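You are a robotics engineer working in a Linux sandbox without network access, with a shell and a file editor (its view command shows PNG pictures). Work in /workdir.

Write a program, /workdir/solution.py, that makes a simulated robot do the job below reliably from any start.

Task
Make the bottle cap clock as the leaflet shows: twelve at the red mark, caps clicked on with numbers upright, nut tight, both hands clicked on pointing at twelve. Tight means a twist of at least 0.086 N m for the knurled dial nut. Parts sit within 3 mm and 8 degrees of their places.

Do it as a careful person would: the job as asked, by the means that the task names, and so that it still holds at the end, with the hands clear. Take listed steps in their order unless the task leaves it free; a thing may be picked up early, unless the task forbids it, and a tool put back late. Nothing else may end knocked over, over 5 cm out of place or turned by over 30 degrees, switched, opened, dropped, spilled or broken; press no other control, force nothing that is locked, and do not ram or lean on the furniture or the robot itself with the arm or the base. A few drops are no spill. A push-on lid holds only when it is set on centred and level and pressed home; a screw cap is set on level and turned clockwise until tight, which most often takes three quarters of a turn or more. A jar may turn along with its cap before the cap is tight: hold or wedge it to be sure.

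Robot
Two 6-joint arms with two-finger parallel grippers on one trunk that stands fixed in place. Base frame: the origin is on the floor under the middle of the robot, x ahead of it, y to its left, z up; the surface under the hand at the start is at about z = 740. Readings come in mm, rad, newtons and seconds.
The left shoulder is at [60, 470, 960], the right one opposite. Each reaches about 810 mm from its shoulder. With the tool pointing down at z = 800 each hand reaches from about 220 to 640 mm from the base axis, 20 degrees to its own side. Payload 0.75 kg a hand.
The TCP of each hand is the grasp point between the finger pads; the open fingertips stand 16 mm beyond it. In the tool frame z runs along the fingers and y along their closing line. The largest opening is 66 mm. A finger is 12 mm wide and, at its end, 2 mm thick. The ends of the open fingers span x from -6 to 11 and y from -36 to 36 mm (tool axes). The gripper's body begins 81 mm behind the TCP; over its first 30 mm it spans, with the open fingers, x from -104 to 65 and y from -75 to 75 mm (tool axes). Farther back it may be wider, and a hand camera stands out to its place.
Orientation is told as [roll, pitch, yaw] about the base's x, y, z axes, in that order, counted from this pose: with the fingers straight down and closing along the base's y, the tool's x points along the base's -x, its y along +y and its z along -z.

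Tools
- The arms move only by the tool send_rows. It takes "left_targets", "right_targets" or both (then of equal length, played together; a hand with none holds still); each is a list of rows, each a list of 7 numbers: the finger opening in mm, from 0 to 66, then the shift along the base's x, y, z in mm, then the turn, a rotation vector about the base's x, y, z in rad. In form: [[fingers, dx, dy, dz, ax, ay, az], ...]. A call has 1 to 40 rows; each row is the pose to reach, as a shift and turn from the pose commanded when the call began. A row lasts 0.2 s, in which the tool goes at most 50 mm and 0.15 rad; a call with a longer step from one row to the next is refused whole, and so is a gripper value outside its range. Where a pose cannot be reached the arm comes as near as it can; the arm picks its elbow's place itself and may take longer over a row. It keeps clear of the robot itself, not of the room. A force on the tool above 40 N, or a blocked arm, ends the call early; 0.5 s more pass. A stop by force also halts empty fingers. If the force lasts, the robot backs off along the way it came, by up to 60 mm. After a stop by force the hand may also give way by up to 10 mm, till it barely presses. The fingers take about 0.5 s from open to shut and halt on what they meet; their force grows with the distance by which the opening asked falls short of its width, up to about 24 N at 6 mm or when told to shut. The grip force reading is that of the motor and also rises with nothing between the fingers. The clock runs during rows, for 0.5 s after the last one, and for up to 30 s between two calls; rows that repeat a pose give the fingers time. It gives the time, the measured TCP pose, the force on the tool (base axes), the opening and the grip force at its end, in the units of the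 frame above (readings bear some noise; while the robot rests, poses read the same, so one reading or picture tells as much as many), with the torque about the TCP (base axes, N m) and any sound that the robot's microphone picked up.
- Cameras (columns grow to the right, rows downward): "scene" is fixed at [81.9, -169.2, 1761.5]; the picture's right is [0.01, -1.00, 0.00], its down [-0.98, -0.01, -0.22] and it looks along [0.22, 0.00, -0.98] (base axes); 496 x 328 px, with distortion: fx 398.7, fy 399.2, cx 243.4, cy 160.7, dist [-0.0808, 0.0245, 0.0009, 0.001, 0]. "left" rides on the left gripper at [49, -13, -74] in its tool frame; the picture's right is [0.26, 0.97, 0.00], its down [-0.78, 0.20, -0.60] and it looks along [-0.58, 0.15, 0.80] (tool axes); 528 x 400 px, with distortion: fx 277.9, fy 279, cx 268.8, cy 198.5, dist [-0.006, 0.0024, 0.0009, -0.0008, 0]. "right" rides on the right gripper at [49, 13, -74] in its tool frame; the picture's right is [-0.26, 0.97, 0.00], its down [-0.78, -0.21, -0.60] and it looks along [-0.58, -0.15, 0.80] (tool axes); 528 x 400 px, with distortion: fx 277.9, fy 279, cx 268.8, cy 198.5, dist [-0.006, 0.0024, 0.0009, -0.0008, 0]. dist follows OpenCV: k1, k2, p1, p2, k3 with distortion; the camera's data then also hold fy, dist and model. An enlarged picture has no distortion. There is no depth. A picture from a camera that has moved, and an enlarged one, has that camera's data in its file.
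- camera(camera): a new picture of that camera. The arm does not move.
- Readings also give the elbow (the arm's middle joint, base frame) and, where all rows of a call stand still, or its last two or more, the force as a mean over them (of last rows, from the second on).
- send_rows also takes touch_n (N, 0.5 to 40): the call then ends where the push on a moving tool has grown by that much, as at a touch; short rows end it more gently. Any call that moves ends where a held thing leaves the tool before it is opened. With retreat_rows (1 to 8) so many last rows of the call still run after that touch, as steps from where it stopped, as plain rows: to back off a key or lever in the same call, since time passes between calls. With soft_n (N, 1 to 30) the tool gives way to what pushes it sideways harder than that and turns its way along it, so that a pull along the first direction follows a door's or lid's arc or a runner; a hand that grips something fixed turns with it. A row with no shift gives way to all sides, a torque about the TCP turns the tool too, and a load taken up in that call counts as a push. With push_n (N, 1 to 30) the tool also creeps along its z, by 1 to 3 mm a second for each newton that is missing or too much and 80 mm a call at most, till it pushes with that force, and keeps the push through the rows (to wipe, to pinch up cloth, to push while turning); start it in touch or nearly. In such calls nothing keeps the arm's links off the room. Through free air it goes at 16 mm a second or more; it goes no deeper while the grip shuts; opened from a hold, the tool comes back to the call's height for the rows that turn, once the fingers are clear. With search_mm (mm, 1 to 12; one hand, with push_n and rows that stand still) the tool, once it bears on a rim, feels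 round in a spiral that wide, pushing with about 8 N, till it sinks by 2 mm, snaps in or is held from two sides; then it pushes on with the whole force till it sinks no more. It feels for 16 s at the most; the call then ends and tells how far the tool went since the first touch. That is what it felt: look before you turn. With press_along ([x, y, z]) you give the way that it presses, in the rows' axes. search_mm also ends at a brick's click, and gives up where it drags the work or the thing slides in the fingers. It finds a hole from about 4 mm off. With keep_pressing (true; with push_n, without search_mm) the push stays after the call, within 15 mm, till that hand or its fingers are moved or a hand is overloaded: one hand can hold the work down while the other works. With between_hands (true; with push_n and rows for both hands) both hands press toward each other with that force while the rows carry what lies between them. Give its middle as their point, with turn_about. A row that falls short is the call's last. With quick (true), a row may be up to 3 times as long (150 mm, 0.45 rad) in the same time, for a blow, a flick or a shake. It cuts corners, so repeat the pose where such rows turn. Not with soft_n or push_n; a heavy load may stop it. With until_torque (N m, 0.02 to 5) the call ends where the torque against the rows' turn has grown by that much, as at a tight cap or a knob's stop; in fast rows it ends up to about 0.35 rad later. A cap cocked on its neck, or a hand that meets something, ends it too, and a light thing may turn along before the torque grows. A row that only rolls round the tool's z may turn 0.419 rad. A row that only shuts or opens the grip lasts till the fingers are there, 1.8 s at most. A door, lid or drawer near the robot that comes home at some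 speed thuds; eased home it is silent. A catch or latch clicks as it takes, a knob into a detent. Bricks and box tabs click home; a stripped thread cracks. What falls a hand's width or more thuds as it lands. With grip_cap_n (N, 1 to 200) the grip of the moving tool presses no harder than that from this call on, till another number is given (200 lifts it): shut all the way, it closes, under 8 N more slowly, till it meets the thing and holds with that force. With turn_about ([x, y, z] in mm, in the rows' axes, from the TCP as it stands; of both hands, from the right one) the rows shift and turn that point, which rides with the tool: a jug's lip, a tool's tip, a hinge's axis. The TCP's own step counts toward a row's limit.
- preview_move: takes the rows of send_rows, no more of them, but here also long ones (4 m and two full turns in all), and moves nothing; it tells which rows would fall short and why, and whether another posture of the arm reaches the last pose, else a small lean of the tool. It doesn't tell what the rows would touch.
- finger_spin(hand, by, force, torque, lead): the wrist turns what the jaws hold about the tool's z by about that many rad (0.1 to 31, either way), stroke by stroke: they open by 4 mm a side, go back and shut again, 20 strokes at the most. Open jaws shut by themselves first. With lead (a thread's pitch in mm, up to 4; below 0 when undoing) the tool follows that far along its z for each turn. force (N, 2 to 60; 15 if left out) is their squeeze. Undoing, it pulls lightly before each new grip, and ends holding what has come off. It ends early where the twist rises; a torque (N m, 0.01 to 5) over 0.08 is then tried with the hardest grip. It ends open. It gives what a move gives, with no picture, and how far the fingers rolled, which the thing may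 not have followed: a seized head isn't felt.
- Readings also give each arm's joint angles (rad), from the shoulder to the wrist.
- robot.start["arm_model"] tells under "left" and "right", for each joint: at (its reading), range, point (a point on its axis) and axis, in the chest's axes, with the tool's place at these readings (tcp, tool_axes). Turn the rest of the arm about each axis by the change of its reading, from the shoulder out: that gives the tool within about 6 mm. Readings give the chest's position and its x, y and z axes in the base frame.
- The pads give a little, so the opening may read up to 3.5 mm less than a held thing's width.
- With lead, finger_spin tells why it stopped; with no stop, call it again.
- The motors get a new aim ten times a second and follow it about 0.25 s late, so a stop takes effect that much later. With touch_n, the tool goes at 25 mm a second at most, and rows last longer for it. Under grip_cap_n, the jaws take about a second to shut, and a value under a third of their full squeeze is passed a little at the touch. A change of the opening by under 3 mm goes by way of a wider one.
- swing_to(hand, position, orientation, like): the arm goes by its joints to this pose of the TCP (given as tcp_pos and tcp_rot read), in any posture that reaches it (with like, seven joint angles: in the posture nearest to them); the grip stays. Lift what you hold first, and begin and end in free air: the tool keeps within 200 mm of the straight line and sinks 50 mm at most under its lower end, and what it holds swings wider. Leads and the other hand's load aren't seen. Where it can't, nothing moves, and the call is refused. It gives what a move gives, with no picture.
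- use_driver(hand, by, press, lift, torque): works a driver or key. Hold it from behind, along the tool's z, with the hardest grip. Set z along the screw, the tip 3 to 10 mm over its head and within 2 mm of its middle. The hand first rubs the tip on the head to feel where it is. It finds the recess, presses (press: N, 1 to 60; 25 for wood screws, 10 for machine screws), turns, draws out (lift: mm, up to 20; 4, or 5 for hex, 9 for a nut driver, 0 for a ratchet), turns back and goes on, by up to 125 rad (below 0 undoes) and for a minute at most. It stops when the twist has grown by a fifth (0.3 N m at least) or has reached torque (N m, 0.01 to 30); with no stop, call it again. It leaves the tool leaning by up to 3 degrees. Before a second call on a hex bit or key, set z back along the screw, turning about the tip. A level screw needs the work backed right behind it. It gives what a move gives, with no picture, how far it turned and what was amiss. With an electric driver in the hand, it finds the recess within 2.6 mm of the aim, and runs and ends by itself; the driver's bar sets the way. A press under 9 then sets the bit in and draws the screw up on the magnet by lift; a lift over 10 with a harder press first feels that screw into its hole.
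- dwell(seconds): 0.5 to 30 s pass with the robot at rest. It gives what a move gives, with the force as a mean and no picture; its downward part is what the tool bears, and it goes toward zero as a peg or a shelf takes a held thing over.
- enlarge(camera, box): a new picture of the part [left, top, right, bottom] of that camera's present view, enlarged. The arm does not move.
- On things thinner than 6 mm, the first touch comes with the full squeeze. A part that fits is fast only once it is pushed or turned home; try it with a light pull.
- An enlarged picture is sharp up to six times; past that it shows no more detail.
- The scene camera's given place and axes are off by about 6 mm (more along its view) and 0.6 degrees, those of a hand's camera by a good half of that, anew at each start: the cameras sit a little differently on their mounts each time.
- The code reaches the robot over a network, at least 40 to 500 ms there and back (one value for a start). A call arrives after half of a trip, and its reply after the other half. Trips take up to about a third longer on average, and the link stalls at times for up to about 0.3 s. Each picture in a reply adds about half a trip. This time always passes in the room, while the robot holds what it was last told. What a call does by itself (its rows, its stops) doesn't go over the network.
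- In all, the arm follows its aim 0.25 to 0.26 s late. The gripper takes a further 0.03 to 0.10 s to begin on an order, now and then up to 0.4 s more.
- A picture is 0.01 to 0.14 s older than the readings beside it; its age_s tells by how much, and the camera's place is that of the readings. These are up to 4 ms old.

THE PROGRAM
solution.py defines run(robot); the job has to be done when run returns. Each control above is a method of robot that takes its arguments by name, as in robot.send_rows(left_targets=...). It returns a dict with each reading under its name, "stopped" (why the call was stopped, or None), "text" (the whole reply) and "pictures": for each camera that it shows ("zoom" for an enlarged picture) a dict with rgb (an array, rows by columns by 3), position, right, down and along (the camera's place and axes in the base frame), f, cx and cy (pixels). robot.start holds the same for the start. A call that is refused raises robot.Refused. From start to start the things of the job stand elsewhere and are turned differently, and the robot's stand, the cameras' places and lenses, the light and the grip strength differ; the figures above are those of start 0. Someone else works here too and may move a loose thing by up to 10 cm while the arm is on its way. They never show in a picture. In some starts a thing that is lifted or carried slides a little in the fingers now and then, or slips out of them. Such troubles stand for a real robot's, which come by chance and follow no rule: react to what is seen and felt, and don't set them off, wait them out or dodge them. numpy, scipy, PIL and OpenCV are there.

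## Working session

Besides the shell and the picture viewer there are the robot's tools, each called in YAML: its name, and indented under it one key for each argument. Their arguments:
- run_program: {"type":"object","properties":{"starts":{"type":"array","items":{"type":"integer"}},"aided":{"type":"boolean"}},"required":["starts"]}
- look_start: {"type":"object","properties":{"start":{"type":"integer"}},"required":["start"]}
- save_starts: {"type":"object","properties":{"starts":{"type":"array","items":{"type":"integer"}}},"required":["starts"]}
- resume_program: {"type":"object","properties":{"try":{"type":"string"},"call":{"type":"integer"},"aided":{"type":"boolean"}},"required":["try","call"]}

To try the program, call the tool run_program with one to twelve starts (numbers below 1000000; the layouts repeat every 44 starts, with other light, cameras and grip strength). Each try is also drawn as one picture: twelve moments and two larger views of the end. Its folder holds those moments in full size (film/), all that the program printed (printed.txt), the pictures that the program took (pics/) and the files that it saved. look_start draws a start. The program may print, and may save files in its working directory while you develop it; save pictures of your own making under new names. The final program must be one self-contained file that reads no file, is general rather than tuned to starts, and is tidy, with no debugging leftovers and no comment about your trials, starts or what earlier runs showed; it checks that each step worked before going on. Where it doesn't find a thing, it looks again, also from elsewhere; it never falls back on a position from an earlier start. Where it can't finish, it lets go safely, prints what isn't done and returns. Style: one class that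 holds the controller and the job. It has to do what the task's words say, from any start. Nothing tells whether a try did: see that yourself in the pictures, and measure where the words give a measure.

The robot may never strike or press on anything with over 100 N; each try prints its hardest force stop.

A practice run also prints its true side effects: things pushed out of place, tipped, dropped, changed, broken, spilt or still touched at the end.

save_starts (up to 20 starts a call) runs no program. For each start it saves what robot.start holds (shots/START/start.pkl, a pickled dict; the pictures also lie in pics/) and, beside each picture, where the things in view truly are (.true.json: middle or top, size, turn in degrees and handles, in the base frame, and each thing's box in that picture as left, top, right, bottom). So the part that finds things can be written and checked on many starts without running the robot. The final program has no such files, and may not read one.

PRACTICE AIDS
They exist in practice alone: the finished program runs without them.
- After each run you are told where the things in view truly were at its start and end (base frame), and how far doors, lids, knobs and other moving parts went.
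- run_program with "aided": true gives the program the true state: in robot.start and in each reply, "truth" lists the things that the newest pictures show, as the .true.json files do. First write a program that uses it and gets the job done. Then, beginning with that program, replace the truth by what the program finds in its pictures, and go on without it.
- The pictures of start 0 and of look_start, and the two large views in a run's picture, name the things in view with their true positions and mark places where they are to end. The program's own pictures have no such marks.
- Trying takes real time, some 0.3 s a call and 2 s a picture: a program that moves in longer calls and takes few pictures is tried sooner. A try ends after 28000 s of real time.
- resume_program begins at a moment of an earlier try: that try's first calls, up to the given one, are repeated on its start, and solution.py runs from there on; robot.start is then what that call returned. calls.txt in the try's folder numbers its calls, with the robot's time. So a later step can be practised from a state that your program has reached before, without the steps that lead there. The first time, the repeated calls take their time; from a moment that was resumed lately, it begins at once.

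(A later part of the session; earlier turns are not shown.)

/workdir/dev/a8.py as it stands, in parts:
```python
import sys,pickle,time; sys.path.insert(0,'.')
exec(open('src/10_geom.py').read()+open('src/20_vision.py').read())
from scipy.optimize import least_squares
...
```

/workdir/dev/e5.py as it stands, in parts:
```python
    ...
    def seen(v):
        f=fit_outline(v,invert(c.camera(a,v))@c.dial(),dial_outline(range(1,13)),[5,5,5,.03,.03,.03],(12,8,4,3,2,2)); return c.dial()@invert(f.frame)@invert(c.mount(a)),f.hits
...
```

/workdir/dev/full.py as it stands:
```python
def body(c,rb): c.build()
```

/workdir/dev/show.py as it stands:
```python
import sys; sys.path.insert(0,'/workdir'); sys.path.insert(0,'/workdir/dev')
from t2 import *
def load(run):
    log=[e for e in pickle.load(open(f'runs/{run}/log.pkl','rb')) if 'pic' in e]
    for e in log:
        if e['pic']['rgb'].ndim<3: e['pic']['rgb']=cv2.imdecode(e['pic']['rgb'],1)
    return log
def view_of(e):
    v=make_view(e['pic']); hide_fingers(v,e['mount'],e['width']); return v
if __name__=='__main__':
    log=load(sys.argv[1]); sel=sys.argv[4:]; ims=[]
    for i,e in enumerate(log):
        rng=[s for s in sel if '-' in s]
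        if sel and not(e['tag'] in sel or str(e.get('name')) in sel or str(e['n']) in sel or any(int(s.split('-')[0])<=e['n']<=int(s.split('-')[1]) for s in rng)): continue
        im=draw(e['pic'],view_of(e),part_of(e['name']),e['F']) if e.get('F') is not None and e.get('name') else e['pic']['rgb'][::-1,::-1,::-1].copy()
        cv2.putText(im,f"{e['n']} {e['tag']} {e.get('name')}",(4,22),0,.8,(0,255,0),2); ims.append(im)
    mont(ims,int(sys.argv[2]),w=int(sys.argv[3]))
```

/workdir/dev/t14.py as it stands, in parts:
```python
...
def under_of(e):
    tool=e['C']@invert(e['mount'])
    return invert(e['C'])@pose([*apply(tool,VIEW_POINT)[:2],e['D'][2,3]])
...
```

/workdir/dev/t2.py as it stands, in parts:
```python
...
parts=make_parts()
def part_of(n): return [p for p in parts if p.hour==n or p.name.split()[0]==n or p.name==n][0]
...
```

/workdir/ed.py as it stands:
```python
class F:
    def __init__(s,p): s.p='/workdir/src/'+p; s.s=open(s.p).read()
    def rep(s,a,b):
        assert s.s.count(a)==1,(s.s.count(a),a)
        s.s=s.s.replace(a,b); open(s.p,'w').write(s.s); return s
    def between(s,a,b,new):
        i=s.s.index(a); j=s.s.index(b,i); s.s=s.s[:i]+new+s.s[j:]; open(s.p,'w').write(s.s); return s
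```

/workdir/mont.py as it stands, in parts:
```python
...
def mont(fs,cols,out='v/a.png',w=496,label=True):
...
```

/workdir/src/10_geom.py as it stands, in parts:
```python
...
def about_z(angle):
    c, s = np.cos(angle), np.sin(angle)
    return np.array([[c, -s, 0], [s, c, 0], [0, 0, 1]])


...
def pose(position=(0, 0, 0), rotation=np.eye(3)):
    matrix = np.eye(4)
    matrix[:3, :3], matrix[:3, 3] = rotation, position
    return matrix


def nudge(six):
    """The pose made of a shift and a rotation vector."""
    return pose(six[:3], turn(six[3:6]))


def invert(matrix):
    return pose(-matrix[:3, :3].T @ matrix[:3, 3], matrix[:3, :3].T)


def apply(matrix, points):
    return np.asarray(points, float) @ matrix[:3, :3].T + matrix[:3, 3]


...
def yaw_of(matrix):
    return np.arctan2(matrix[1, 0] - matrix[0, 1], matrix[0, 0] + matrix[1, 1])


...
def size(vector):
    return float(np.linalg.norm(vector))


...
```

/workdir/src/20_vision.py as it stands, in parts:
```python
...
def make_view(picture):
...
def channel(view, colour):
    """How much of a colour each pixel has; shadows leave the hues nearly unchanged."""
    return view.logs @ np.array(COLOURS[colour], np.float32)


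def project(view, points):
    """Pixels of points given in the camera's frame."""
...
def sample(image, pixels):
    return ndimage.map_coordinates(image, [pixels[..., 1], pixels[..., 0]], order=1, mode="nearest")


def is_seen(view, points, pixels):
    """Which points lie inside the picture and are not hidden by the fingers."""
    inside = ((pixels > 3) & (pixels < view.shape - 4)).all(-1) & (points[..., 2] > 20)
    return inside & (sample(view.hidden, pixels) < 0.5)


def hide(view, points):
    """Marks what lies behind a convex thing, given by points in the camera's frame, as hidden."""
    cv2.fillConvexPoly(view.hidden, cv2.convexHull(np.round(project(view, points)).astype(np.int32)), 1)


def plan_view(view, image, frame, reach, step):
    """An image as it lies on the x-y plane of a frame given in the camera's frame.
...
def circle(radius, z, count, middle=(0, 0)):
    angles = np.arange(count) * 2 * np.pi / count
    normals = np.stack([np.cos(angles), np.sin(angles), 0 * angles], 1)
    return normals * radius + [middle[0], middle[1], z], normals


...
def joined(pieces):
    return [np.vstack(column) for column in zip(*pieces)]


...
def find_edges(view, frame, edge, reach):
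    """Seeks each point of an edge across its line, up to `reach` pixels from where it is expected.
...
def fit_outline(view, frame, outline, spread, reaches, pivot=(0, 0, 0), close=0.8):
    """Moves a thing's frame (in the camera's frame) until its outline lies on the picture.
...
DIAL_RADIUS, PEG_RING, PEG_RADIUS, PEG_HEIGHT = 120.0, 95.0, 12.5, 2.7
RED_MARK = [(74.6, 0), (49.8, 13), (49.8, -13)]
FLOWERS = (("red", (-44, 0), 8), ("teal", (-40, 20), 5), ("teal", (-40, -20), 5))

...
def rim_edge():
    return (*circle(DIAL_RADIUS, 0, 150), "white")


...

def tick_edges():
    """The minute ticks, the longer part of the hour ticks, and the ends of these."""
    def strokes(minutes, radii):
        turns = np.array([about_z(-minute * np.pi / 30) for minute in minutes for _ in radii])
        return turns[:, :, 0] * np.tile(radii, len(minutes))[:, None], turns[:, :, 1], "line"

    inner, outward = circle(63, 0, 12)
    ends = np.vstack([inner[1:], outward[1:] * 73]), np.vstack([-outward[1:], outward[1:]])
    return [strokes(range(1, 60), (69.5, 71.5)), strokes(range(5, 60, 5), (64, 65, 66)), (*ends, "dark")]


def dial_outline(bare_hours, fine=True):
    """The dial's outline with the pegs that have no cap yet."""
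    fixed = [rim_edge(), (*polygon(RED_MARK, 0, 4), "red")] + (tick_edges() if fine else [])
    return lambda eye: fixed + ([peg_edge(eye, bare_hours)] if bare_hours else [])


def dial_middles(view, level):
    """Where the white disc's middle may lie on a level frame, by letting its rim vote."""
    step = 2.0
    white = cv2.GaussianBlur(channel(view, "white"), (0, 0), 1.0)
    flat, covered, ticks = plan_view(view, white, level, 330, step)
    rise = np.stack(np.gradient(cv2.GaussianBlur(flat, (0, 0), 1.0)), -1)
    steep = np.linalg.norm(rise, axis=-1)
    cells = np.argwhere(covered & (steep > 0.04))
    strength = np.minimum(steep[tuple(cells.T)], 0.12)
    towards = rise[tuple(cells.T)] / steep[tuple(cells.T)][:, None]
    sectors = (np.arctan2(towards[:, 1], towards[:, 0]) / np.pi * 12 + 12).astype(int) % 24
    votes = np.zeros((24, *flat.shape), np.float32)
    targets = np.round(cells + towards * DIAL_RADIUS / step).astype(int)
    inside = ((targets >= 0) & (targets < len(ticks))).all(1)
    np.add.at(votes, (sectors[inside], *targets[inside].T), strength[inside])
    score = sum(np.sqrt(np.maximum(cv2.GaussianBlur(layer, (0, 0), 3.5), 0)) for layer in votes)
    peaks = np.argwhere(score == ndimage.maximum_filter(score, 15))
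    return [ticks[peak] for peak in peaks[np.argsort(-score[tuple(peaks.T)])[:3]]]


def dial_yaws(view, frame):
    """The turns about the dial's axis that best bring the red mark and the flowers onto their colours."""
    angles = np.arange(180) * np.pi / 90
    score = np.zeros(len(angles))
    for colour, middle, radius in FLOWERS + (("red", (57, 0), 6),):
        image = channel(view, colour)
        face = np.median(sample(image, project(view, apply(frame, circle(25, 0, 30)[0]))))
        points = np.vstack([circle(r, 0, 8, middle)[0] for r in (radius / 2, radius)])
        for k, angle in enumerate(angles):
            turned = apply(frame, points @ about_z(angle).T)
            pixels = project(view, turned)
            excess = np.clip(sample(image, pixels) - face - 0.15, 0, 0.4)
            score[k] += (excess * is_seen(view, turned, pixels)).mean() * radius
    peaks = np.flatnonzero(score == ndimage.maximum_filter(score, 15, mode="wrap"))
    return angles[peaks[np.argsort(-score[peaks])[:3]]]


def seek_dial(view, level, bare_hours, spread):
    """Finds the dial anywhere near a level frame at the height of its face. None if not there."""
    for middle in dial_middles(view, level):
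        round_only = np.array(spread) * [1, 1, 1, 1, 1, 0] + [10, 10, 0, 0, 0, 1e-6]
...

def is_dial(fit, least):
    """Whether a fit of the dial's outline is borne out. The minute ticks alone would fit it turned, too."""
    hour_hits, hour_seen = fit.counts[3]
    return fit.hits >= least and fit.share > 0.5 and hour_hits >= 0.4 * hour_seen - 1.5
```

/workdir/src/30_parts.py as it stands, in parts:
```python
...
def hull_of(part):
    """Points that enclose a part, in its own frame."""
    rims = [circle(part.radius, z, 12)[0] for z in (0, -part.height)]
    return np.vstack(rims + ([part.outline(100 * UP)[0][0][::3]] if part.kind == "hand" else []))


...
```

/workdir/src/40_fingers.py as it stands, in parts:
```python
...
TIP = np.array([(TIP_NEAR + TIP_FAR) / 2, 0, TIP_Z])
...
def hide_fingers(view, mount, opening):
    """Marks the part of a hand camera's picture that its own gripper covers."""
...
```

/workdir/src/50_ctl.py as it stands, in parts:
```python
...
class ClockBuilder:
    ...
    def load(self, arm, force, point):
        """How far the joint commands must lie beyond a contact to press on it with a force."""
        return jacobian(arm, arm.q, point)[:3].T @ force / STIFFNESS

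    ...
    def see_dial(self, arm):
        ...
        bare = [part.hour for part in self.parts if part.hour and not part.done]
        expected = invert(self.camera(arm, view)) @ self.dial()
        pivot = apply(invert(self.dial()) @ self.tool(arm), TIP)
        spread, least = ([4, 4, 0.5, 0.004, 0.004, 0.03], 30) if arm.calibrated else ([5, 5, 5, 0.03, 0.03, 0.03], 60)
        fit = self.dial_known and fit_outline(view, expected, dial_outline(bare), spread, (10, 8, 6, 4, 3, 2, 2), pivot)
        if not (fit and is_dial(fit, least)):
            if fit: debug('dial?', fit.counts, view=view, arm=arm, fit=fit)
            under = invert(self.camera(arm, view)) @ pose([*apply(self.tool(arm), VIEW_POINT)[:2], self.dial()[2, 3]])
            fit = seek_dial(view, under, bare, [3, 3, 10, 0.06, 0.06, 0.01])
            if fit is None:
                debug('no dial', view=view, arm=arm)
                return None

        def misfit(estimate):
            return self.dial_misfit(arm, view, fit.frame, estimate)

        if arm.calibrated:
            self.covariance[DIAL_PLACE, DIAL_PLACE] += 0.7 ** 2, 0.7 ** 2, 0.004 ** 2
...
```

```bash
cd /workdir && cp -r src src_021 && cat dev/t7.py && python3 - <<'E'
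from ed import F
v=F('20_vision.py')
v.between('def tick_edges():','def dial_outline','''def tick_edges():
    """The minute ticks, the sides of the hour ticks where they are longer, and the ends of these."""
    def strokes(minutes, radii):
        turns = np.array([about_z(-minute * np.pi / 30) for minute in minutes for _ in radii])
        return turns[:, :, 0] * np.tile(radii, len(minutes))[:, None], turns[:, :, 1]

    middles, across = strokes(range(5, 60, 5), (64.3, 66.3))
    sides = joined([(middles + 0.92 * side * across, side * across) for side in (-1, 1)])
    outward = circle(1, 0, 12)[1][1:]
    ends = joined([(63 * outward, -outward), (73 * outward, outward)])
    return [(*strokes([minute for minute in range(60) if minute % 5], (69.5, 71.5)), "line"),
            (*sides, "dark"), (*ends, "dark")]


''')
v.between('def dial_middles','def is_dial','''def dial_middles(view, level):
    """Where the white disc may lie on a level frame, by letting its rim vote: pairs of votes and a frame."""
    step = 2.0
    white = cv2.GaussianBlur(channel(view, "white"), (0, 0), 1.0)
    flat, covered, ticks = plan_view(view, white, level, 330, step)
    rise = np.stack(np.gradient(cv2.GaussianBlur(flat, (0, 0), 1.0)), -1)
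    steep = np.linalg.norm(rise, axis=-1)
    cells = np.argwhere(covered & (steep > 0.04))
    strength = np.minimum(steep[tuple(cells.T)], 0.12)
    towards = rise[tuple(cells.T)] / steep[tuple(cells.T)][:, None]
    sectors = (np.arctan2(towards[:, 1], towards[:, 0]) / np.pi * 12 + 12).astype(int) % 24
    votes = np.zeros((24, *flat.shape), np.float32)
    targets = np.round(cells + towards * DIAL_RADIUS / step).astype(int)
    inside = ((targets >= 0) & (targets < len(ticks))).all(1)
    np.add.at(votes, (sectors[inside], *targets[inside].T), strength[inside])
    score = sum(np.sqrt(np.maximum(cv2.GaussianBlur(layer, (0, 0), 3.5), 0)) for layer in votes)
    peaks = np.argwhere(score == ndimage.maximum_filter(score, 15))
    return [(score[tuple(peak)], level @ pose([*ticks[peak], 0])) for peak in peaks]


def ornament_scores(view, frame, angles):
    """How well the flowers and the red mark lie on their colours, for several turns about the dial's axis."""
    scores, turns = np.zeros(len(angles)), np.array([about_z(angle).T for angle in angles])
    for colour, middle, radius in ORNAMENTS:
        image = channel(view, colour)
        face = np.median(sample(image, project(view, apply(frame, circle(25, 0, 30)[0]))))
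        points = apply(frame, np.vstack([circle(r, 0, 8, middle)[0] for r in (radius / 2, radius)]) @ turns)
        pixels = project(view, points)
        scores += (np.clip(sample(image, pixels) - face - 0.15, 0, 0.4) * is_seen(view, points, pixels)).mean(1) * radius
    return scores


def dial_yaws(view, frame):
    """The likeliest turns of a dial about its axis."""
    angles = np.arange(180) * np.pi / 90
    scores = ornament_scores(view, frame, angles)
    peaks = np.flatnonzero(scores == ndimage.maximum_filter(scores, 15, mode="wrap"))
    return angles[peaks[np.argsort(-scores[peaks])[:3]]]


def seek_dial(view, levels, bare_hours):
    """Finds the dial anywhere near one of some frames at about the height of its face. None if not there."""
    middles = sorted((middle for level in levels for middle in dial_middles(view, level)), key=lambda entry: -entry[0])
    free = np.array([10, 10, 10, 0.06, 0.06, 0.1])
    for _, middle in middles[:4]:
        disc = fit_outline(view, middle, lambda eye: [rim_edge()], free * [1, 1, 1, 1, 1, 1e-5], (20, 12, 8, 4)).frame
        for yaw in dial_yaws(view, disc):
            frame = disc @ pose(rotation=about_z(yaw))
            frame = fit_outline(view, frame, dial_outline(bare_hours, False), free, (12, 8, 6, 4)).frame
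            fits = [fit_outline(view, frame @ pose(rotation=about_z(more)), dial_outline(bare_hours), free, (3, 2, 2))
                    for more in (0, 0.05, -0.05, 0.1, -0.1)]
            fit = max(fits, key=lambda fit: fit.hits)
            mark_hits, mark_seen = fit.counts[1]
            if is_dial(fit, 60) and (mark_hits >= 6 or mark_seen < 14 and ornament_scores(view, fit.frame, [0])[0] > 4):
                return fit
    return None


''')
v.rep('FLOWERS = (("red", (-44, 0), 8), ("teal", (-40, 20), 5), ("teal", (-40, -20), 5))','ORNAMENTS = (("red", (-44, 0), 8), ("teal", (-40, 20), 5), ("teal", (-40, -20), 5), ("red", (57, 0), 6))')
c=F('50_ctl.py')
c.rep('''            fit = seek_dial(view, under, bare, [3, 3, 10, 0.06, 0.06, 0.01])
''','''            tilts = [(0, 0)] if arm.calibrated else product((0, 0.06, -0.06, 0.12, -0.12), (0, 0.08, -0.08))
            fit = seek_dial(view, [nudge([0, 0, 0, *tilt, 0]) @ under for tilt in tilts], bare)
''')
E
./mk.sh dev/dbg.py dev/full.py; cat > dev/t16.py <<'E'
from show import *
from t14 import under_of
import glob,time
for r in sorted(glob.glob('runs/021_*')):
    log=load(r[5:]); tr=open(r+'/trace.txt').read().split('\n'); seen=set()
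    for e in log:
        if e['tag']=='no dial' and e['n'] not in seen:
            seen.add(e['n']); v=view_of(e); cal=e['n']>65
            order=[(int(l.split()[1][1:]),l.split('===== ')[1]) for l in tr if '=====' in l]
            done=[n for k,n in order if k<=e['n']][:-1]; bare=[h for h in range(1,13) if f'cap {h}' not in done]
            tilts=[(0,0)] if cal else product((0,.06,-.06,.12,-.12),(0,.08,-.08))
            t=time.time(); f=seek_dial(v,[nudge([0,0,0,*tl,0])@under_of(e) for tl in tilts],bare); t=time.time()-t
            W=f and e['C']@f.frame
            print(r[-3:],e['n'],round(t,1),f and (W[:3,3].round(),round(np.degrees(yaw_of(W)),1),round(np.degrees(yaw_of(e['D'])),1),f.counts,ornament_scores(v,f.frame,np.arange(12)*np.pi/6).round(1)[0],ornament_scores(v,f.frame,np.arange(1,12)*np.pi/6).max().round(1)))
E
python3 dev/t16.py
```

```text
import sys; sys.path.insert(0,'dev')
from show import *
import glob,json,os
def pic_of(run,pos):
    for f in glob.glob(f'runs/{run}/pics/*t.json'):
        p=json.load(open(f))
        if size(np.array(p['position'])-pos)<0.3:
            p['rgb']=cv2.imread(f[:-4]+'png')[...,::-1]; return p
for run in sys.argv[1:]:
    tot=0; rej=0; al=0; alacc=0; log=load(run); lo=[]
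    marks=[(int(l.split()[1][1:]),l.split('=====')[1].strip()) for l in open(f'runs/{run}/trace.txt') if '=====' in l]
    for e in log:
        if e['tag']!='part': continue
        pic=pic_of(run,e['pic']['position'])
        if pic is None or size(np.array(pic['position'])-e['pic']['position'])>0.5: continue
        v=make_view(pic); hide_fingers(v,e['mount'],e['width'])
        part=part_of(e['name'])
        if e['width']<33: hide(v,apply(invert(e['C'])@e['expected'],1.1*hull_of(part)))
        k=sum(n<e['n'] for n,_ in marks); bare=[p.hour for p in parts[max(k-1,0):12]]
        F=invert(e['C'])@e['D']; piv=apply(invert(F)@invert(e['mount']),TIP)
        if size(piv[:2])>130 or k==0: continue
        fit=fit_outline(v,F,dial_outline(bare),[4,4,.5,.004,.004,.03],(10,8,6,4,3,2,2),piv)
        old=fit.hits>=30 and fit.share>.5
        tot+=1
        if not is_dial(fit,30): rej+=1; print(' true rejected',run,e['n'],e['name'],old,fit.counts)
        else: lo.append([h/max(s,1) if s>5 else 1 for h,s in fit.counts[:5]])
        for d in (6,-12,18,30):
            f2=fit_outline(v,fit.frame@pose(rotation=about_z(np.radians(d))),dial_outline(bare),[4,4,.5,.004,.004,.03],(10,8,6,4,3,2,2),piv)
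            err=abs(yaw_of(invert(fit.frame)@f2.frame)); al+=1
            if err>0.04 and is_dial(f2,30): alacc+=1; print(' alias accepted',e['n'],e['name'],d,round(np.degrees(err),1),f2.counts)
    print(run,tot,rej,al,alacc,np.percentile(lo,[0,10,50],axis=0))
133 6 6.1 (array([ 483., -119.,  782.]), np.float64(2.7), np.float64(0.0), [(44, 55), (0, 0), (72, 74), (39, 40), (18, 19), (94, 103)], np.float64(7.1), np.float64(1.1))
133 33 5.9 (array([ 471., -121.,  782.]), np.float64(-0.9), np.float64(-0.1), [(64, 91), (15, 20), (61, 68), (28, 32), (16, 16), (157, 159)], np.float64(8.0), np.float64(1.0))
133 35 9.7 None
133 37 6.1 (array([ 474., -122.,  787.]), np.float64(-0.6), np.float64(-0.1), [(75, 84), (0, 0), (53, 58), (18, 28), (14, 14), (135, 135)], np.float64(6.8), np.float64(0.9))
133 42 5.2 (array([487., -96., 774.]), np.float64(0.7), np.float64(0.4), [(59, 60), (5, 7), (64, 66), (32, 36), (16, 18), (122, 129)], np.float64(7.4), np.float64(1.1))
135 6 5.3 (array([515.,  -4., 784.]), np.float64(2.2), np.float64(0.0), [(69, 85), (19, 20), (81, 81), (39, 39), (19, 19), (148, 148)], np.float64(9.5), np.float64(1.1))
135 33 5.5 (array([523., -26., 778.]), np.float64(-0.9), np.float64(0.8), [(77, 80), (20, 20), (75, 75), (35, 35), (16, 16), (144, 159)], np.float64(8.6), np.float64(1.1))
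135 35 5.2 (array([523., -27., 778.]), np.float64(-0.9), np.float64(0.8), [(77, 78), (20, 20), (78, 78), (36, 36), (17, 17), (146, 163)], np.float64(7.7), np.float64(1.1))
135 37 5.4 (array([523., -29., 779.]), np.float64(-0.9), np.float64(0.8), [(98, 100), (0, 0), (72, 72), (34, 36), (19, 19), (189, 191)], np.float64(7.1), np.float64(1.2))
135 39 5.1 (array([523., -30., 778.]), np.float64(-0.9), np.float64(0.8), [(99, 102), (0, 0), (72, 72), (39, 39), (19, 19), (193, 194)], np.float64(7.1), np.float64(1.2))
135 41 5.4 (array([523., -25., 780.]), np.float64(-0.9), np.float64(0.8), [(59, 65), (20, 20), (66, 66), (28, 28), (13, 13), (117, 126)], np.float64(7.1), np.float64(1.2))
135 43 5.1 (array([524., -25., 780.]), np.float64(-0.8), np.float64(0.8), [(57, 64), (20, 20), (68, 68), (28, 28), (15, 15), (125, 130)], np.float64(8.8), np.float64(1.2))
135 45 4.4 (array([522., -30., 781.]), np.float64(-0.9), np.float64(0.8), [(85, 94), (20, 20), (80, 80), (40, 40), (18, 19), (178, 178)], np.float64(9.5), np.float64(1.1))
135 47 4.9 (array([522., -28., 777.]), np.float64(-0.7), np.float64(0.8), [(38, 55), (0, 0), (35, 36), (16, 16), (10, 10), (85, 94)], np.float64(5.3), np.float64(1.2))
135 49 7.4 None
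135 212 0.7 (array([454., -33., 777.]), np.float64(-0.4), np.float64(-0.2), [(63, 63), (1, 11), (66, 66), (37, 40), (18, 19), (117, 124)], np.float64(9.2), np.float64(3.7))
135 214 0.5 (array([454., -33., 777.]), np.float64(-0.4), np.float64(-0.2), [(65, 65), (2, 9), (67, 67), (40, 40), (18, 19), (123, 128)], np.float64(8.6), np.float64(3.7))
135 216 0.6 (array([454., -33., 777.]), np.float64(-0.4), np.float64(-0.2), [(65, 65), (3, 3), (73, 73), (38, 40), (18, 19), (122, 129)], np.float64(7.1), np.float64(3.2))
135 218 0.7 (array([454., -33., 777.]), np.float64(-0.4), np.float64(-0.2), [(62, 62), (5, 5), (65, 66), (33, 38), (16, 18), (118, 124)], np.float64(7.4), np.float64(3.2))
135 356 0.6 (array([464.,  -5., 778.]), np.float64(-1.1), np.float64(-1.0), [(64, 65), (1, 8), (66, 66), (40, 40), (18, 19), (105, 111)], np.float64(7.4), np.float64(1.2))
135 358 0.5 (array([464.,  -5., 778.]), np.float64(-1.1), np.float64(-1.0), [(65, 65), (1, 11), (56, 61), (32, 36), (16, 17), (101, 105)], np.float64(7.7), np.float64(1.1))
135 866 0.7 (array([463.,   0., 779.]), np.float64(-0.9), np.float64(-0.9), [(57, 61), (2, 9), (56, 56), (35, 36), (17, 18), (31, 31)], np.float64(7.4), np.float64(2.3))
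135 868 0.5 (array([463.,   0., 778.]), np.float64(-0.9), np.float64(-0.9), [(63, 63), (0, 9), (51, 58), (29, 33), (14, 16), (31, 31)], np.float64(7.1), np.float64(2.4))
135 966 0.5 (array([463.,   2., 778.]), np.float64(-0.2), np.float64(-0.2), [(59, 61), (1, 8), (56, 56), (35, 36), (17, 18), (20, 20)], np.float64(7.1), np.float64(1.3))
135 968 0.5 (array([462.,   2., 779.]), np.float64(-0.2), np.float64(-0.2), [(57, 61), (1, 11), (59, 59), (32, 36), (16, 17), (20, 20)], np.float64(7.6), np.float64(1.2))
136 6 4.5 (array([395., -15., 793.]), np.float64(80.7), np.float64(0.0), [(58, 58), (0, 0), (43, 43), (19, 21), (10, 11), (90, 96)], np.float64(7.1), np.float64(1.1))
136 8 4.5 (array([399., -15., 797.]), np.float64(81.3), np.float64(0.0), [(52, 65), (20, 20), (72, 72), (28, 28), (15, 15), (146, 162)], np.float64(5.9), np.float64(0.9))
136 10 4.3 (array([394., -15., 793.]), np.float64(80.8), np.float64(0.0), [(55, 55), (0, 0), (38, 38), (18, 20), (10, 10), (88, 88)], np.float64(7.0), np.float64(1.1))
136 12 4.1 (array([397., -15., 797.]), np.float64(81.4), np.float64(0.0), [(54, 64), (20, 20), (74, 74), (32, 32), (15, 16), (150, 165)], np.float64(6.4), np.float64(0.9))
136 14 7.6 None
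136 16 7.9 None
136 164 4.2 None
136 167 0.5 (array([410., -21., 774.]), np.float64(82.3), np.float64(82.8), [(57, 57), (2, 2), (54, 54), (28, 28), (14, 14), (101, 102)], np.float64(7.1), np.float64(2.8))
136 169 0.6 (array([410., -21., 774.]), np.float64(82.3), np.float64(82.8), [(58, 58), (6, 20), (52, 52), (28, 28), (13, 13), (90, 92)], np.float64(7.1), np.float64(4.1))
136 171 0.7 (array([409., -22., 773.]), np.float64(82.3), np.float64(82.8), [(42, 42), (2, 2), (40, 52), (20, 28), (9, 13), (88, 99)], np.float64(6.9), np.float64(2.4))
136 175 3.9 None
136 178 0.8 (array([410., -21., 774.]), np.float64(82.3), np.float64(82.3), [(58, 58), (5, 5), (55, 55), (28, 28), (13, 14), (100, 101)], np.float64(7.1), np.float64(2.2))
136 180 0.6 (array([410., -21., 774.]), np.float64(82.3), np.float64(82.3), [(58, 58), (7, 20), (54, 54), (26, 26), (13, 13), (90, 93)], np.float64(7.3), np.float64(3.7))
136 182 0.9 (array([409., -22., 774.]), np.float64(82.3), np.float64(82.3), [(44, 44), (2, 2), (38, 52), (20, 28), (9, 13), (96, 103)], np.float64(6.9), np.float64(2.5))
136 186 4.5 None
136 189 0.5 (array([410., -21., 774.]), np.float64(82.3), np.float64(82.3), [(57, 57), (4, 4), (54, 54), (28, 28), (14, 14), (100, 104)], np.float64(7.1), np.float64(2.8))
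136 191 0.7 (array([409., -21., 774.]), np.float64(82.3), np.float64(82.3), [(58, 58), (6, 20), (54, 54), (28, 28), (13, 13), (91, 93)], np.float64(7.1), np.float64(3.9))
136 193 0.5 (array([409., -22., 774.]), np.float64(82.3), np.float64(82.3), [(44, 44), (4, 4), (41, 51), (17, 25), (10, 13), (95, 104)], np.float64(6.3), np.float64(2.8))
136 197 4.1 None
136 200 0.6 (array([410., -21., 774.]), np.float64(82.3), np.float64(82.2), [(58, 58), (3, 3), (53, 53), (30, 30), (13, 14), (101, 101)], np.float64(7.1), np.float64(2.7))
136 202 0.8 (array([410., -21., 774.]), np.float64(-97.7), np.float64(82.2), [(57, 57), (0, 7), (54, 54), (28, 32), (14, 15), (91, 109)], np.float64(4.2), np.float64(7.1))
136 204 0.6 (array([409., -22., 774.]), np.float64(82.3), np.float64(82.2), [(43, 43), (2, 2), (42, 52), (21, 28), (9, 13), (93, 101)], np.float64(6.9), np.float64(2.3))
136 208 0.6 (array([410., -21., 774.]), np.float64(82.3), np.float64(82.3), [(58, 58), (4, 4), (56, 56), (28, 28), (14, 14), (99, 104)], np.float64(7.1), np.float64(2.7))
136 210 0.6 (array([409., -21., 774.]), np.float64(82.3), np.float64(82.3), [(58, 58), (8, 20), (52, 52), (26, 26), (13, 13), (90, 93)], np.float64(7.5), np.float64(3.6))
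136 212 0.5 (array([409., -22., 774.]), np.float64(82.3), np.float64(82.3), [(42, 42), (2, 2), (42, 52), (20, 28), (9, 13), (92, 100)], np.float64(6.9), np.float64(2.2))
145 6 4.2 (array([449.,  -3., 782.]), np.float64(-2.1), np.float64(0.0), [(70, 72), (20, 20), (72, 72), (28, 28), (15, 15), (169, 173)], np.float64(3.6), np.float64(1.1))
145 8 5.5 (array([447.,   2., 786.]), np.float64(-1.7), np.float64(0.0), [(82, 98), (0, 0), (77, 77), (36, 36), (19, 19), (156, 162)], np.float64(6.9), np.float64(1.0))
145 10 4.0 (array([449.,  -3., 782.]), np.float64(-2.0), np.float64(0.0), [(66, 66), (20, 20), (73, 73), (32, 32), (16, 16), (168, 171)], np.float64(3.9), np.float64(1.1))
145 12 4.9 (array([446.,   3., 786.]), np.float64(-1.6), np.float64(0.0), [(84, 94), (6, 6), (80, 80), (40, 40), (19, 20), (164, 168)], np.float64(6.9), np.float64(1.0))
145 14 8.6 None
145 16 5.7 (array([454.,  -1., 790.]), np.float64(-1.9), np.float64(0.0), [(40, 41), (6, 8), (20, 21), (8, 8), (4, 4), (58, 61)], np.float64(0.0), np.float64(0.0))
145 255 0.5 (array([449., -16., 773.]), np.float64(2.7), np.float64(2.9), [(65, 65), (1, 6), (64, 64), (36, 38), (17, 18), (106, 110)], np.float64(7.1), np.float64(1.3))
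145 257 0.8 (array([449., -16., 773.]), np.float64(2.7), np.float64(2.9), [(64, 64), (2, 11), (53, 62), (30, 34), (14, 17), (100, 102)], np.float64(7.3), np.float64(1.3))
145 687 0.6 (array([447., -16., 774.]), np.float64(2.0), np.float64(1.8), [(63, 63), (5, 8), (70, 70), (38, 38), (18, 18), (20, 20)], np.float64(8.1), np.float64(1.2))
145 689 0.6 (array([447., -16., 774.]), np.float64(1.9), np.float64(1.8), [(63, 66), (1, 10), (68, 71), (36, 40), (18, 19), (20, 20)], np.float64(7.6), np.float64(1.4))
152 100 0.7 (array([457., -80., 777.]), np.float64(-84.5), np.float64(-84.5), [(61, 61), (0, 0), (62, 62), (36, 36), (16, 16), (115, 121)], np.float64(7.1), np.float64(3.0))
152 102 0.6 (array([456., -80., 777.]), np.float64(-84.5), np.float64(-84.5), [(59, 61), (0, 0), (57, 57), (26, 30), (14, 15), (114, 121)], np.float64(7.1), np.float64(3.2))
152 104 0.6 (array([457., -80., 777.]), np.float64(-84.5), np.float64(-84.5), [(66, 67), (0, 0), (62, 62), (32, 32), (17, 17), (135, 136)], np.float64(5.1), np.float64(3.2))
152 106 0.7 (array([457., -80., 777.]), np.float64(-84.5), np.float64(-84.5), [(65, 67), (0, 0), (62, 62), (36, 36), (17, 17), (141, 142)], np.float64(5.2), np.float64(3.2))
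152 531 0.7 (array([453., -83., 778.]), np.float64(-82.2), np.float64(-82.2), [(62, 62), (2, 2), (60, 60), (26, 28), (14, 15), (34, 34)], np.float64(7.1), np.float64(3.6))
152 533 0.7 (array([453., -83., 778.]), np.float64(-82.2), np.float64(-82.2), [(60, 60), (0, 0), (60, 60), (24, 28), (12, 14), (36, 36)], np.float64(7.1), np.float64(3.2))
152 535 0.6 (array([454., -83., 778.]), np.float64(-82.1), np.float64(-82.2), [(62, 65), (0, 0), (63, 63), (36, 36), (17, 17), (36, 36)], np.float64(5.1), np.float64(3.2))
152 537 0.7 (array([454., -83., 779.]), np.float64(-82.1), np.float64(-82.2), [(65, 67), (0, 0), (61, 61), (36, 36), (18, 18), (35, 35)], np.float64(5.1), np.float64(3.0))
152 560 3.7 None
152 710 0.7 (array([448., -93., 778.]), np.float64(-88.5), np.float64(-88.4), [(60, 60), (0, 0), (61, 61), (36, 36), (16, 16), (20, 20)], np.float64(7.0), np.float64(1.2))
152 712 0.6 (array([448., -93., 778.]), np.float64(-88.5), np.float64(-88.4), [(60, 60), (0, 0), (62, 62), (36, 36), (16, 16), (15, 15)], np.float64(7.0), np.float64(1.2))
152 714 3.1 None
152 716 3.5 None
152 746 3.4 None
164 145 0.8 (array([465., -57., 777.]), np.float64(-6.4), np.float64(-6.3), [(67, 67), (0, 9), (68, 70), (34, 38), (16, 18), (124, 125)], np.float64(8.8), np.float64(3.5))
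164 147 0.8 (array([464., -57., 777.]), np.float64(-6.4), np.float64(-6.3), [(66, 67), (1, 13), (67, 71), (32, 36), (15, 17), (119, 119)], np.float64(9.2), np.float64(3.2))
164 149 4.5 None
164 151 4.4 None
164 153 4.6 None
```

```bash
cd /workdir && python3 - <<'E'
from ed import F
v=F('20_vision.py')
v.rep('''            mark_hits, mark_seen = fit.counts[1]
            if is_dial(fit, 60) and (mark_hits >= 6 or mark_seen < 14 and ornament_scores(view, fit.frame, [0])[0] > 4):
                return fit
''','''            twelve, *others = ornament_scores(view, fit.frame, np.arange(12) * np.pi / 6)
            if is_dial(fit, 60) and (fit.counts[1][0] >= 10 or twelve > max(4, 1.4 * max(others))):
                return fit
''')
E
./mk.sh dev/dbg.py dev/full.py; (python3 dev/t7.py 021_start136 021_start152 > /tmp/a.txt &  python3 dev/t7.py 021_start135 021_start144 > /tmp/b.txt; wait); cat /tmp/a.txt /tmp/b.txt | cut -c1-170 | grep -v " 30 30.0\| 30 29.9\| 30 30.1" | head -60; grep -c "alias" /tmp/a.txt /tmp/b.txt
```

```text
 true rejected 021_start136 111 cap 12 True [(18, 18), (12, 12), (22, 22), (0, 8), (4, 4), (27, 41)]
 true rejected 021_start136 115 cap 12 True [(18, 20), (14, 14), (24, 24), (0, 8), (4, 4), (23, 37)]
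 true rejected 021_start136 501 cap 4 True [(13, 18), (0, 0), (22, 22), (0, 12), (6, 6), (12, 20)]
 true rejected 021_start136 512 cap 4 True [(16, 18), (0, 0), (22, 22), (0, 12), (6, 6), (12, 23)]
 true rejected 021_start136 519 cap 4 True [(22, 31), (0, 0), (23, 23), (0, 12), (6, 6), (16, 43)]
 alias accepted 681 cap 7 30 30.2 [(11, 25), (0, 0), (8, 8), (2, 4), (2, 2), (12, 20)]
 true rejected 021_start136 769 cap 9 True [(24, 32), (0, 0), (23, 23), (0, 8), (3, 4), (39, 40)]
 true rejected 021_start136 774 cap 9 True [(25, 30), (0, 0), (24, 24), (2, 10), (3, 4), (37, 40)]
021_start136 76 7 304 71 [[0.54 0.33 0.86 0.44 0.5 ]
 [0.66 0.75 0.98 0.74 1.  ]
 [0.93 1.   1.   1.   1.  ]]
 alias accepted 178 cap 1 30 29.8 [(20, 21), (0, 16), (26, 26), (2, 8), (3, 5), (11, 17)]
 alias accepted 185 cap 1 30 29.8 [(25, 26), (0, 20), (28, 28), (4, 8), (3, 5), (12, 37)]
 true rejected 021_start152 258 cap 3 False [(13, 29), (0, 0), (10, 10), (0, 4), (2, 2), (4, 10)]
 true rejected 021_start152 261 cap 3 False [(11, 28), (0, 0), (8, 8), (2, 4), (2, 2), (6, 9)]
 alias accepted 295 cap 4 30 29.8 [(30, 30), (0, 0), (16, 16), (1, 4), (2, 3), (9, 34)]
 true rejected 021_start152 299 cap 4 True [(30, 30), (0, 0), (14, 14), (0, 4), (3, 3), (5, 13)]
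 alias accepted 606 cap 10 30 30.5 [(12, 22), (0, 0), (14, 14), (6, 9), (2, 3), (5, 13)]
 alias accepted 800 cap 11 18 18.0 [(21, 21), (1, 20), (10, 10), (0, 0), (0, 0), (0, 6)]
 alias accepted 804 cap 11 18 18.0 [(22, 22), (1, 20), (10, 10), (0, 0), (0, 0), (0, 6)]
 alias accepted 826 cap 11 6 6.0 [(35, 35), (1, 20), (8, 10), (0, 3), (1, 2), (2, 20)]
 alias accepted 826 cap 11 18 18.1 [(35, 35), (1, 20), (11, 13), (0, 0), (0, 0), (1, 20)]
021_start152 79 3 316 74 [[0.51 0.6  0.93 0.25 0.33]
 [0.69 0.88 1.   0.38 0.85]
 [0.93 1.   1.   0.93 1.  ]]
 alias accepted 188 cap 12 30 30.2 [(14, 18), (1, 10), (26, 27), (8, 12), (4, 6), (24, 45)]
 alias accepted 307 cap 1 30 29.8 [(19, 22), (0, 9), (10, 10), (4, 4), (2, 2), (5, 12)]
 alias accepted 319 cap 1 30 29.8 [(18, 22), (0, 9), (9, 9), (4, 4), (2, 2), (5, 12)]
 true rejected 021_start135 515 cap 3 True [(25, 28), (0, 0), (10, 10), (0, 4), (0, 2), (2, 7)]
 true rejected 021_start135 519 cap 3 True [(23, 27), (0, 0), (9, 9), (0, 4), (0, 2), (2, 7)]
 alias accepted 560 cap 4 30 30.3 [(11, 25), (0, 0), (20, 20), (4, 12), (3, 6), (6, 23)]
 alias accepted 776 cap 8 30 30.2 [(18, 20), (0, 11), (32, 32), (12, 12), (4, 6), (10, 15)]
 alias accepted 915 cap 10 30 30.2 [(21, 26), (0, 0), (8, 8), (4, 6), (3, 3), (0, 6)]
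 alias accepted 933 cap 10 30 30.2 [(25, 32), (0, 3), (10, 10), (4, 5), (1, 2), (1, 26)]
021_start135 79 2 316 72 [[0.41 0.5  0.91 0.25 0.43]
 [0.72 0.87 0.95 0.58 0.83]
 [0.92 1.   1.   1.   1.  ]]
 alias accepted 601 cap 9 -12 12.0 [(37, 41), (0, 0), (12, 12), (0, 2), (1, 1), (0, 40)]
 alias accepted 601 cap 9 30 29.7 [(38, 41), (0, 0), (11, 11), (0, 0), (2, 2), (16, 54)]
 alias accepted 626 cap 10 30 30.2 [(11, 22), (0, 12), (28, 28), (10, 12), (6, 6), (0, 7)]
 alias accepted 1084 cap 7 30 29.8 [(47, 49), (0, 0), (31, 31), (16, 16), (8, 8)]
021_start144 71 0 284 68 [[0.35 0.36 0.94 0.25 0.73]
 [0.57 0.9  1.   0.67 0.86]
 [0.87 1.   1.   1.   1.  ]]
/tmp/a.txt:145
/tmp/b.txt:140
```

```bash
cd /workdir && cat > dev/t17.py <<'E'
from show import *
import glob,json
def pic_of(run,pos):
    for f in glob.glob(f'runs/{run}/pics/*t.json'):
        p=json.load(open(f))
        if size(np.array(p['position'])-pos)<0.3:
            p['rgb']=cv2.imread(f[:-4]+'png')[...,::-1]; return p
ims=[]
for run,ns in (('021_start136',(111,501,769)),('021_start152',(258,299)),('021_start135',(515,))):
  marks=[(int(l.split()[1][1:]),l.split('=====')[1].strip()) for l in open(f'runs/{run}/trace.txt') if '=====' in l]
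  for e in load(run):
    if e['n'] in ns and e['tag']=='part':
        pic=pic_of(run,e['pic']['position']); v=make_view(pic); hide_fingers(v,e['mount'],e['width']); part=part_of(e['name'])
        hide(v,apply(invert(e['C'])@e['expected'],1.1*hull_of(part)))
        k=sum(n<e['n'] for n,_ in marks); bare=[p.hour for p in parts[max(k-1,0):12]]
        F=invert(e['C'])@e['D']; piv=apply(invert(F)@invert(e['mount']),TIP)
        f=fit_outline(v,F,dial_outline(bare),[4,4,.5,.004,.004,.03],(10,8,6,4,3,2,2),piv)
        K=2; im=cv2.resize(pic['rgb'][...,::-1],None,fx=K,fy=K,interpolation=cv2.INTER_CUBIC)
        for j,ed in enumerate(dial_outline(bare)(invert(f.frame)[:3,3])):
            px,ac,seen,found=find_edges(v,f.frame,ed,2); m=project(v,apply(f.frame,ed[0]))
            if j==3: print(run,e['n'],((px-m)*ac).sum(1)[seen].round(1),found[seen].astype(int))
            for a,b,fo in zip(m[seen],px[seen],found[seen]):
                cv2.circle(im,tuple(((a+.5)*K).astype(int)),2,(0,255,0) if fo and size(a-b)<.8 else (255,0,0) if fo else (0,255,255),-1)
        ims.append(im[::-1,::-1].copy())
mont(ims,3,w=660)
E
python3 dev/t17.py
```

```text
021_start136 111 [-1.2 -1.  -1.3 -1.2 -1.  -1.1 -0.8 -0.9] [1 1 1 1 1 1 1 1]
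021_start136 501 [-2.  -2.  -0.9 -1.  -1.4 -1.4 -1.1 -1.  -1.5 -1.4 -1.2 -1.1] [1 1 1 1 1 1 1 1 1 1 1 1]
021_start136 769 [-0.8 -0.9 -1.1 -1.  -1.2 -1.1 -1.1 -1.2] [1 1 1 1 1 1 1 1]
021_start152 258 [-0.9 -0.9 -1.5 -1.5] [1 1 1 1]
021_start152 299 [-0.9 -0.9 -0.9 -1. ] [1 1 1 1]
021_start135 515 [-1.1 -1.1 -1.2 -1.3] [1 1 1 1]
```

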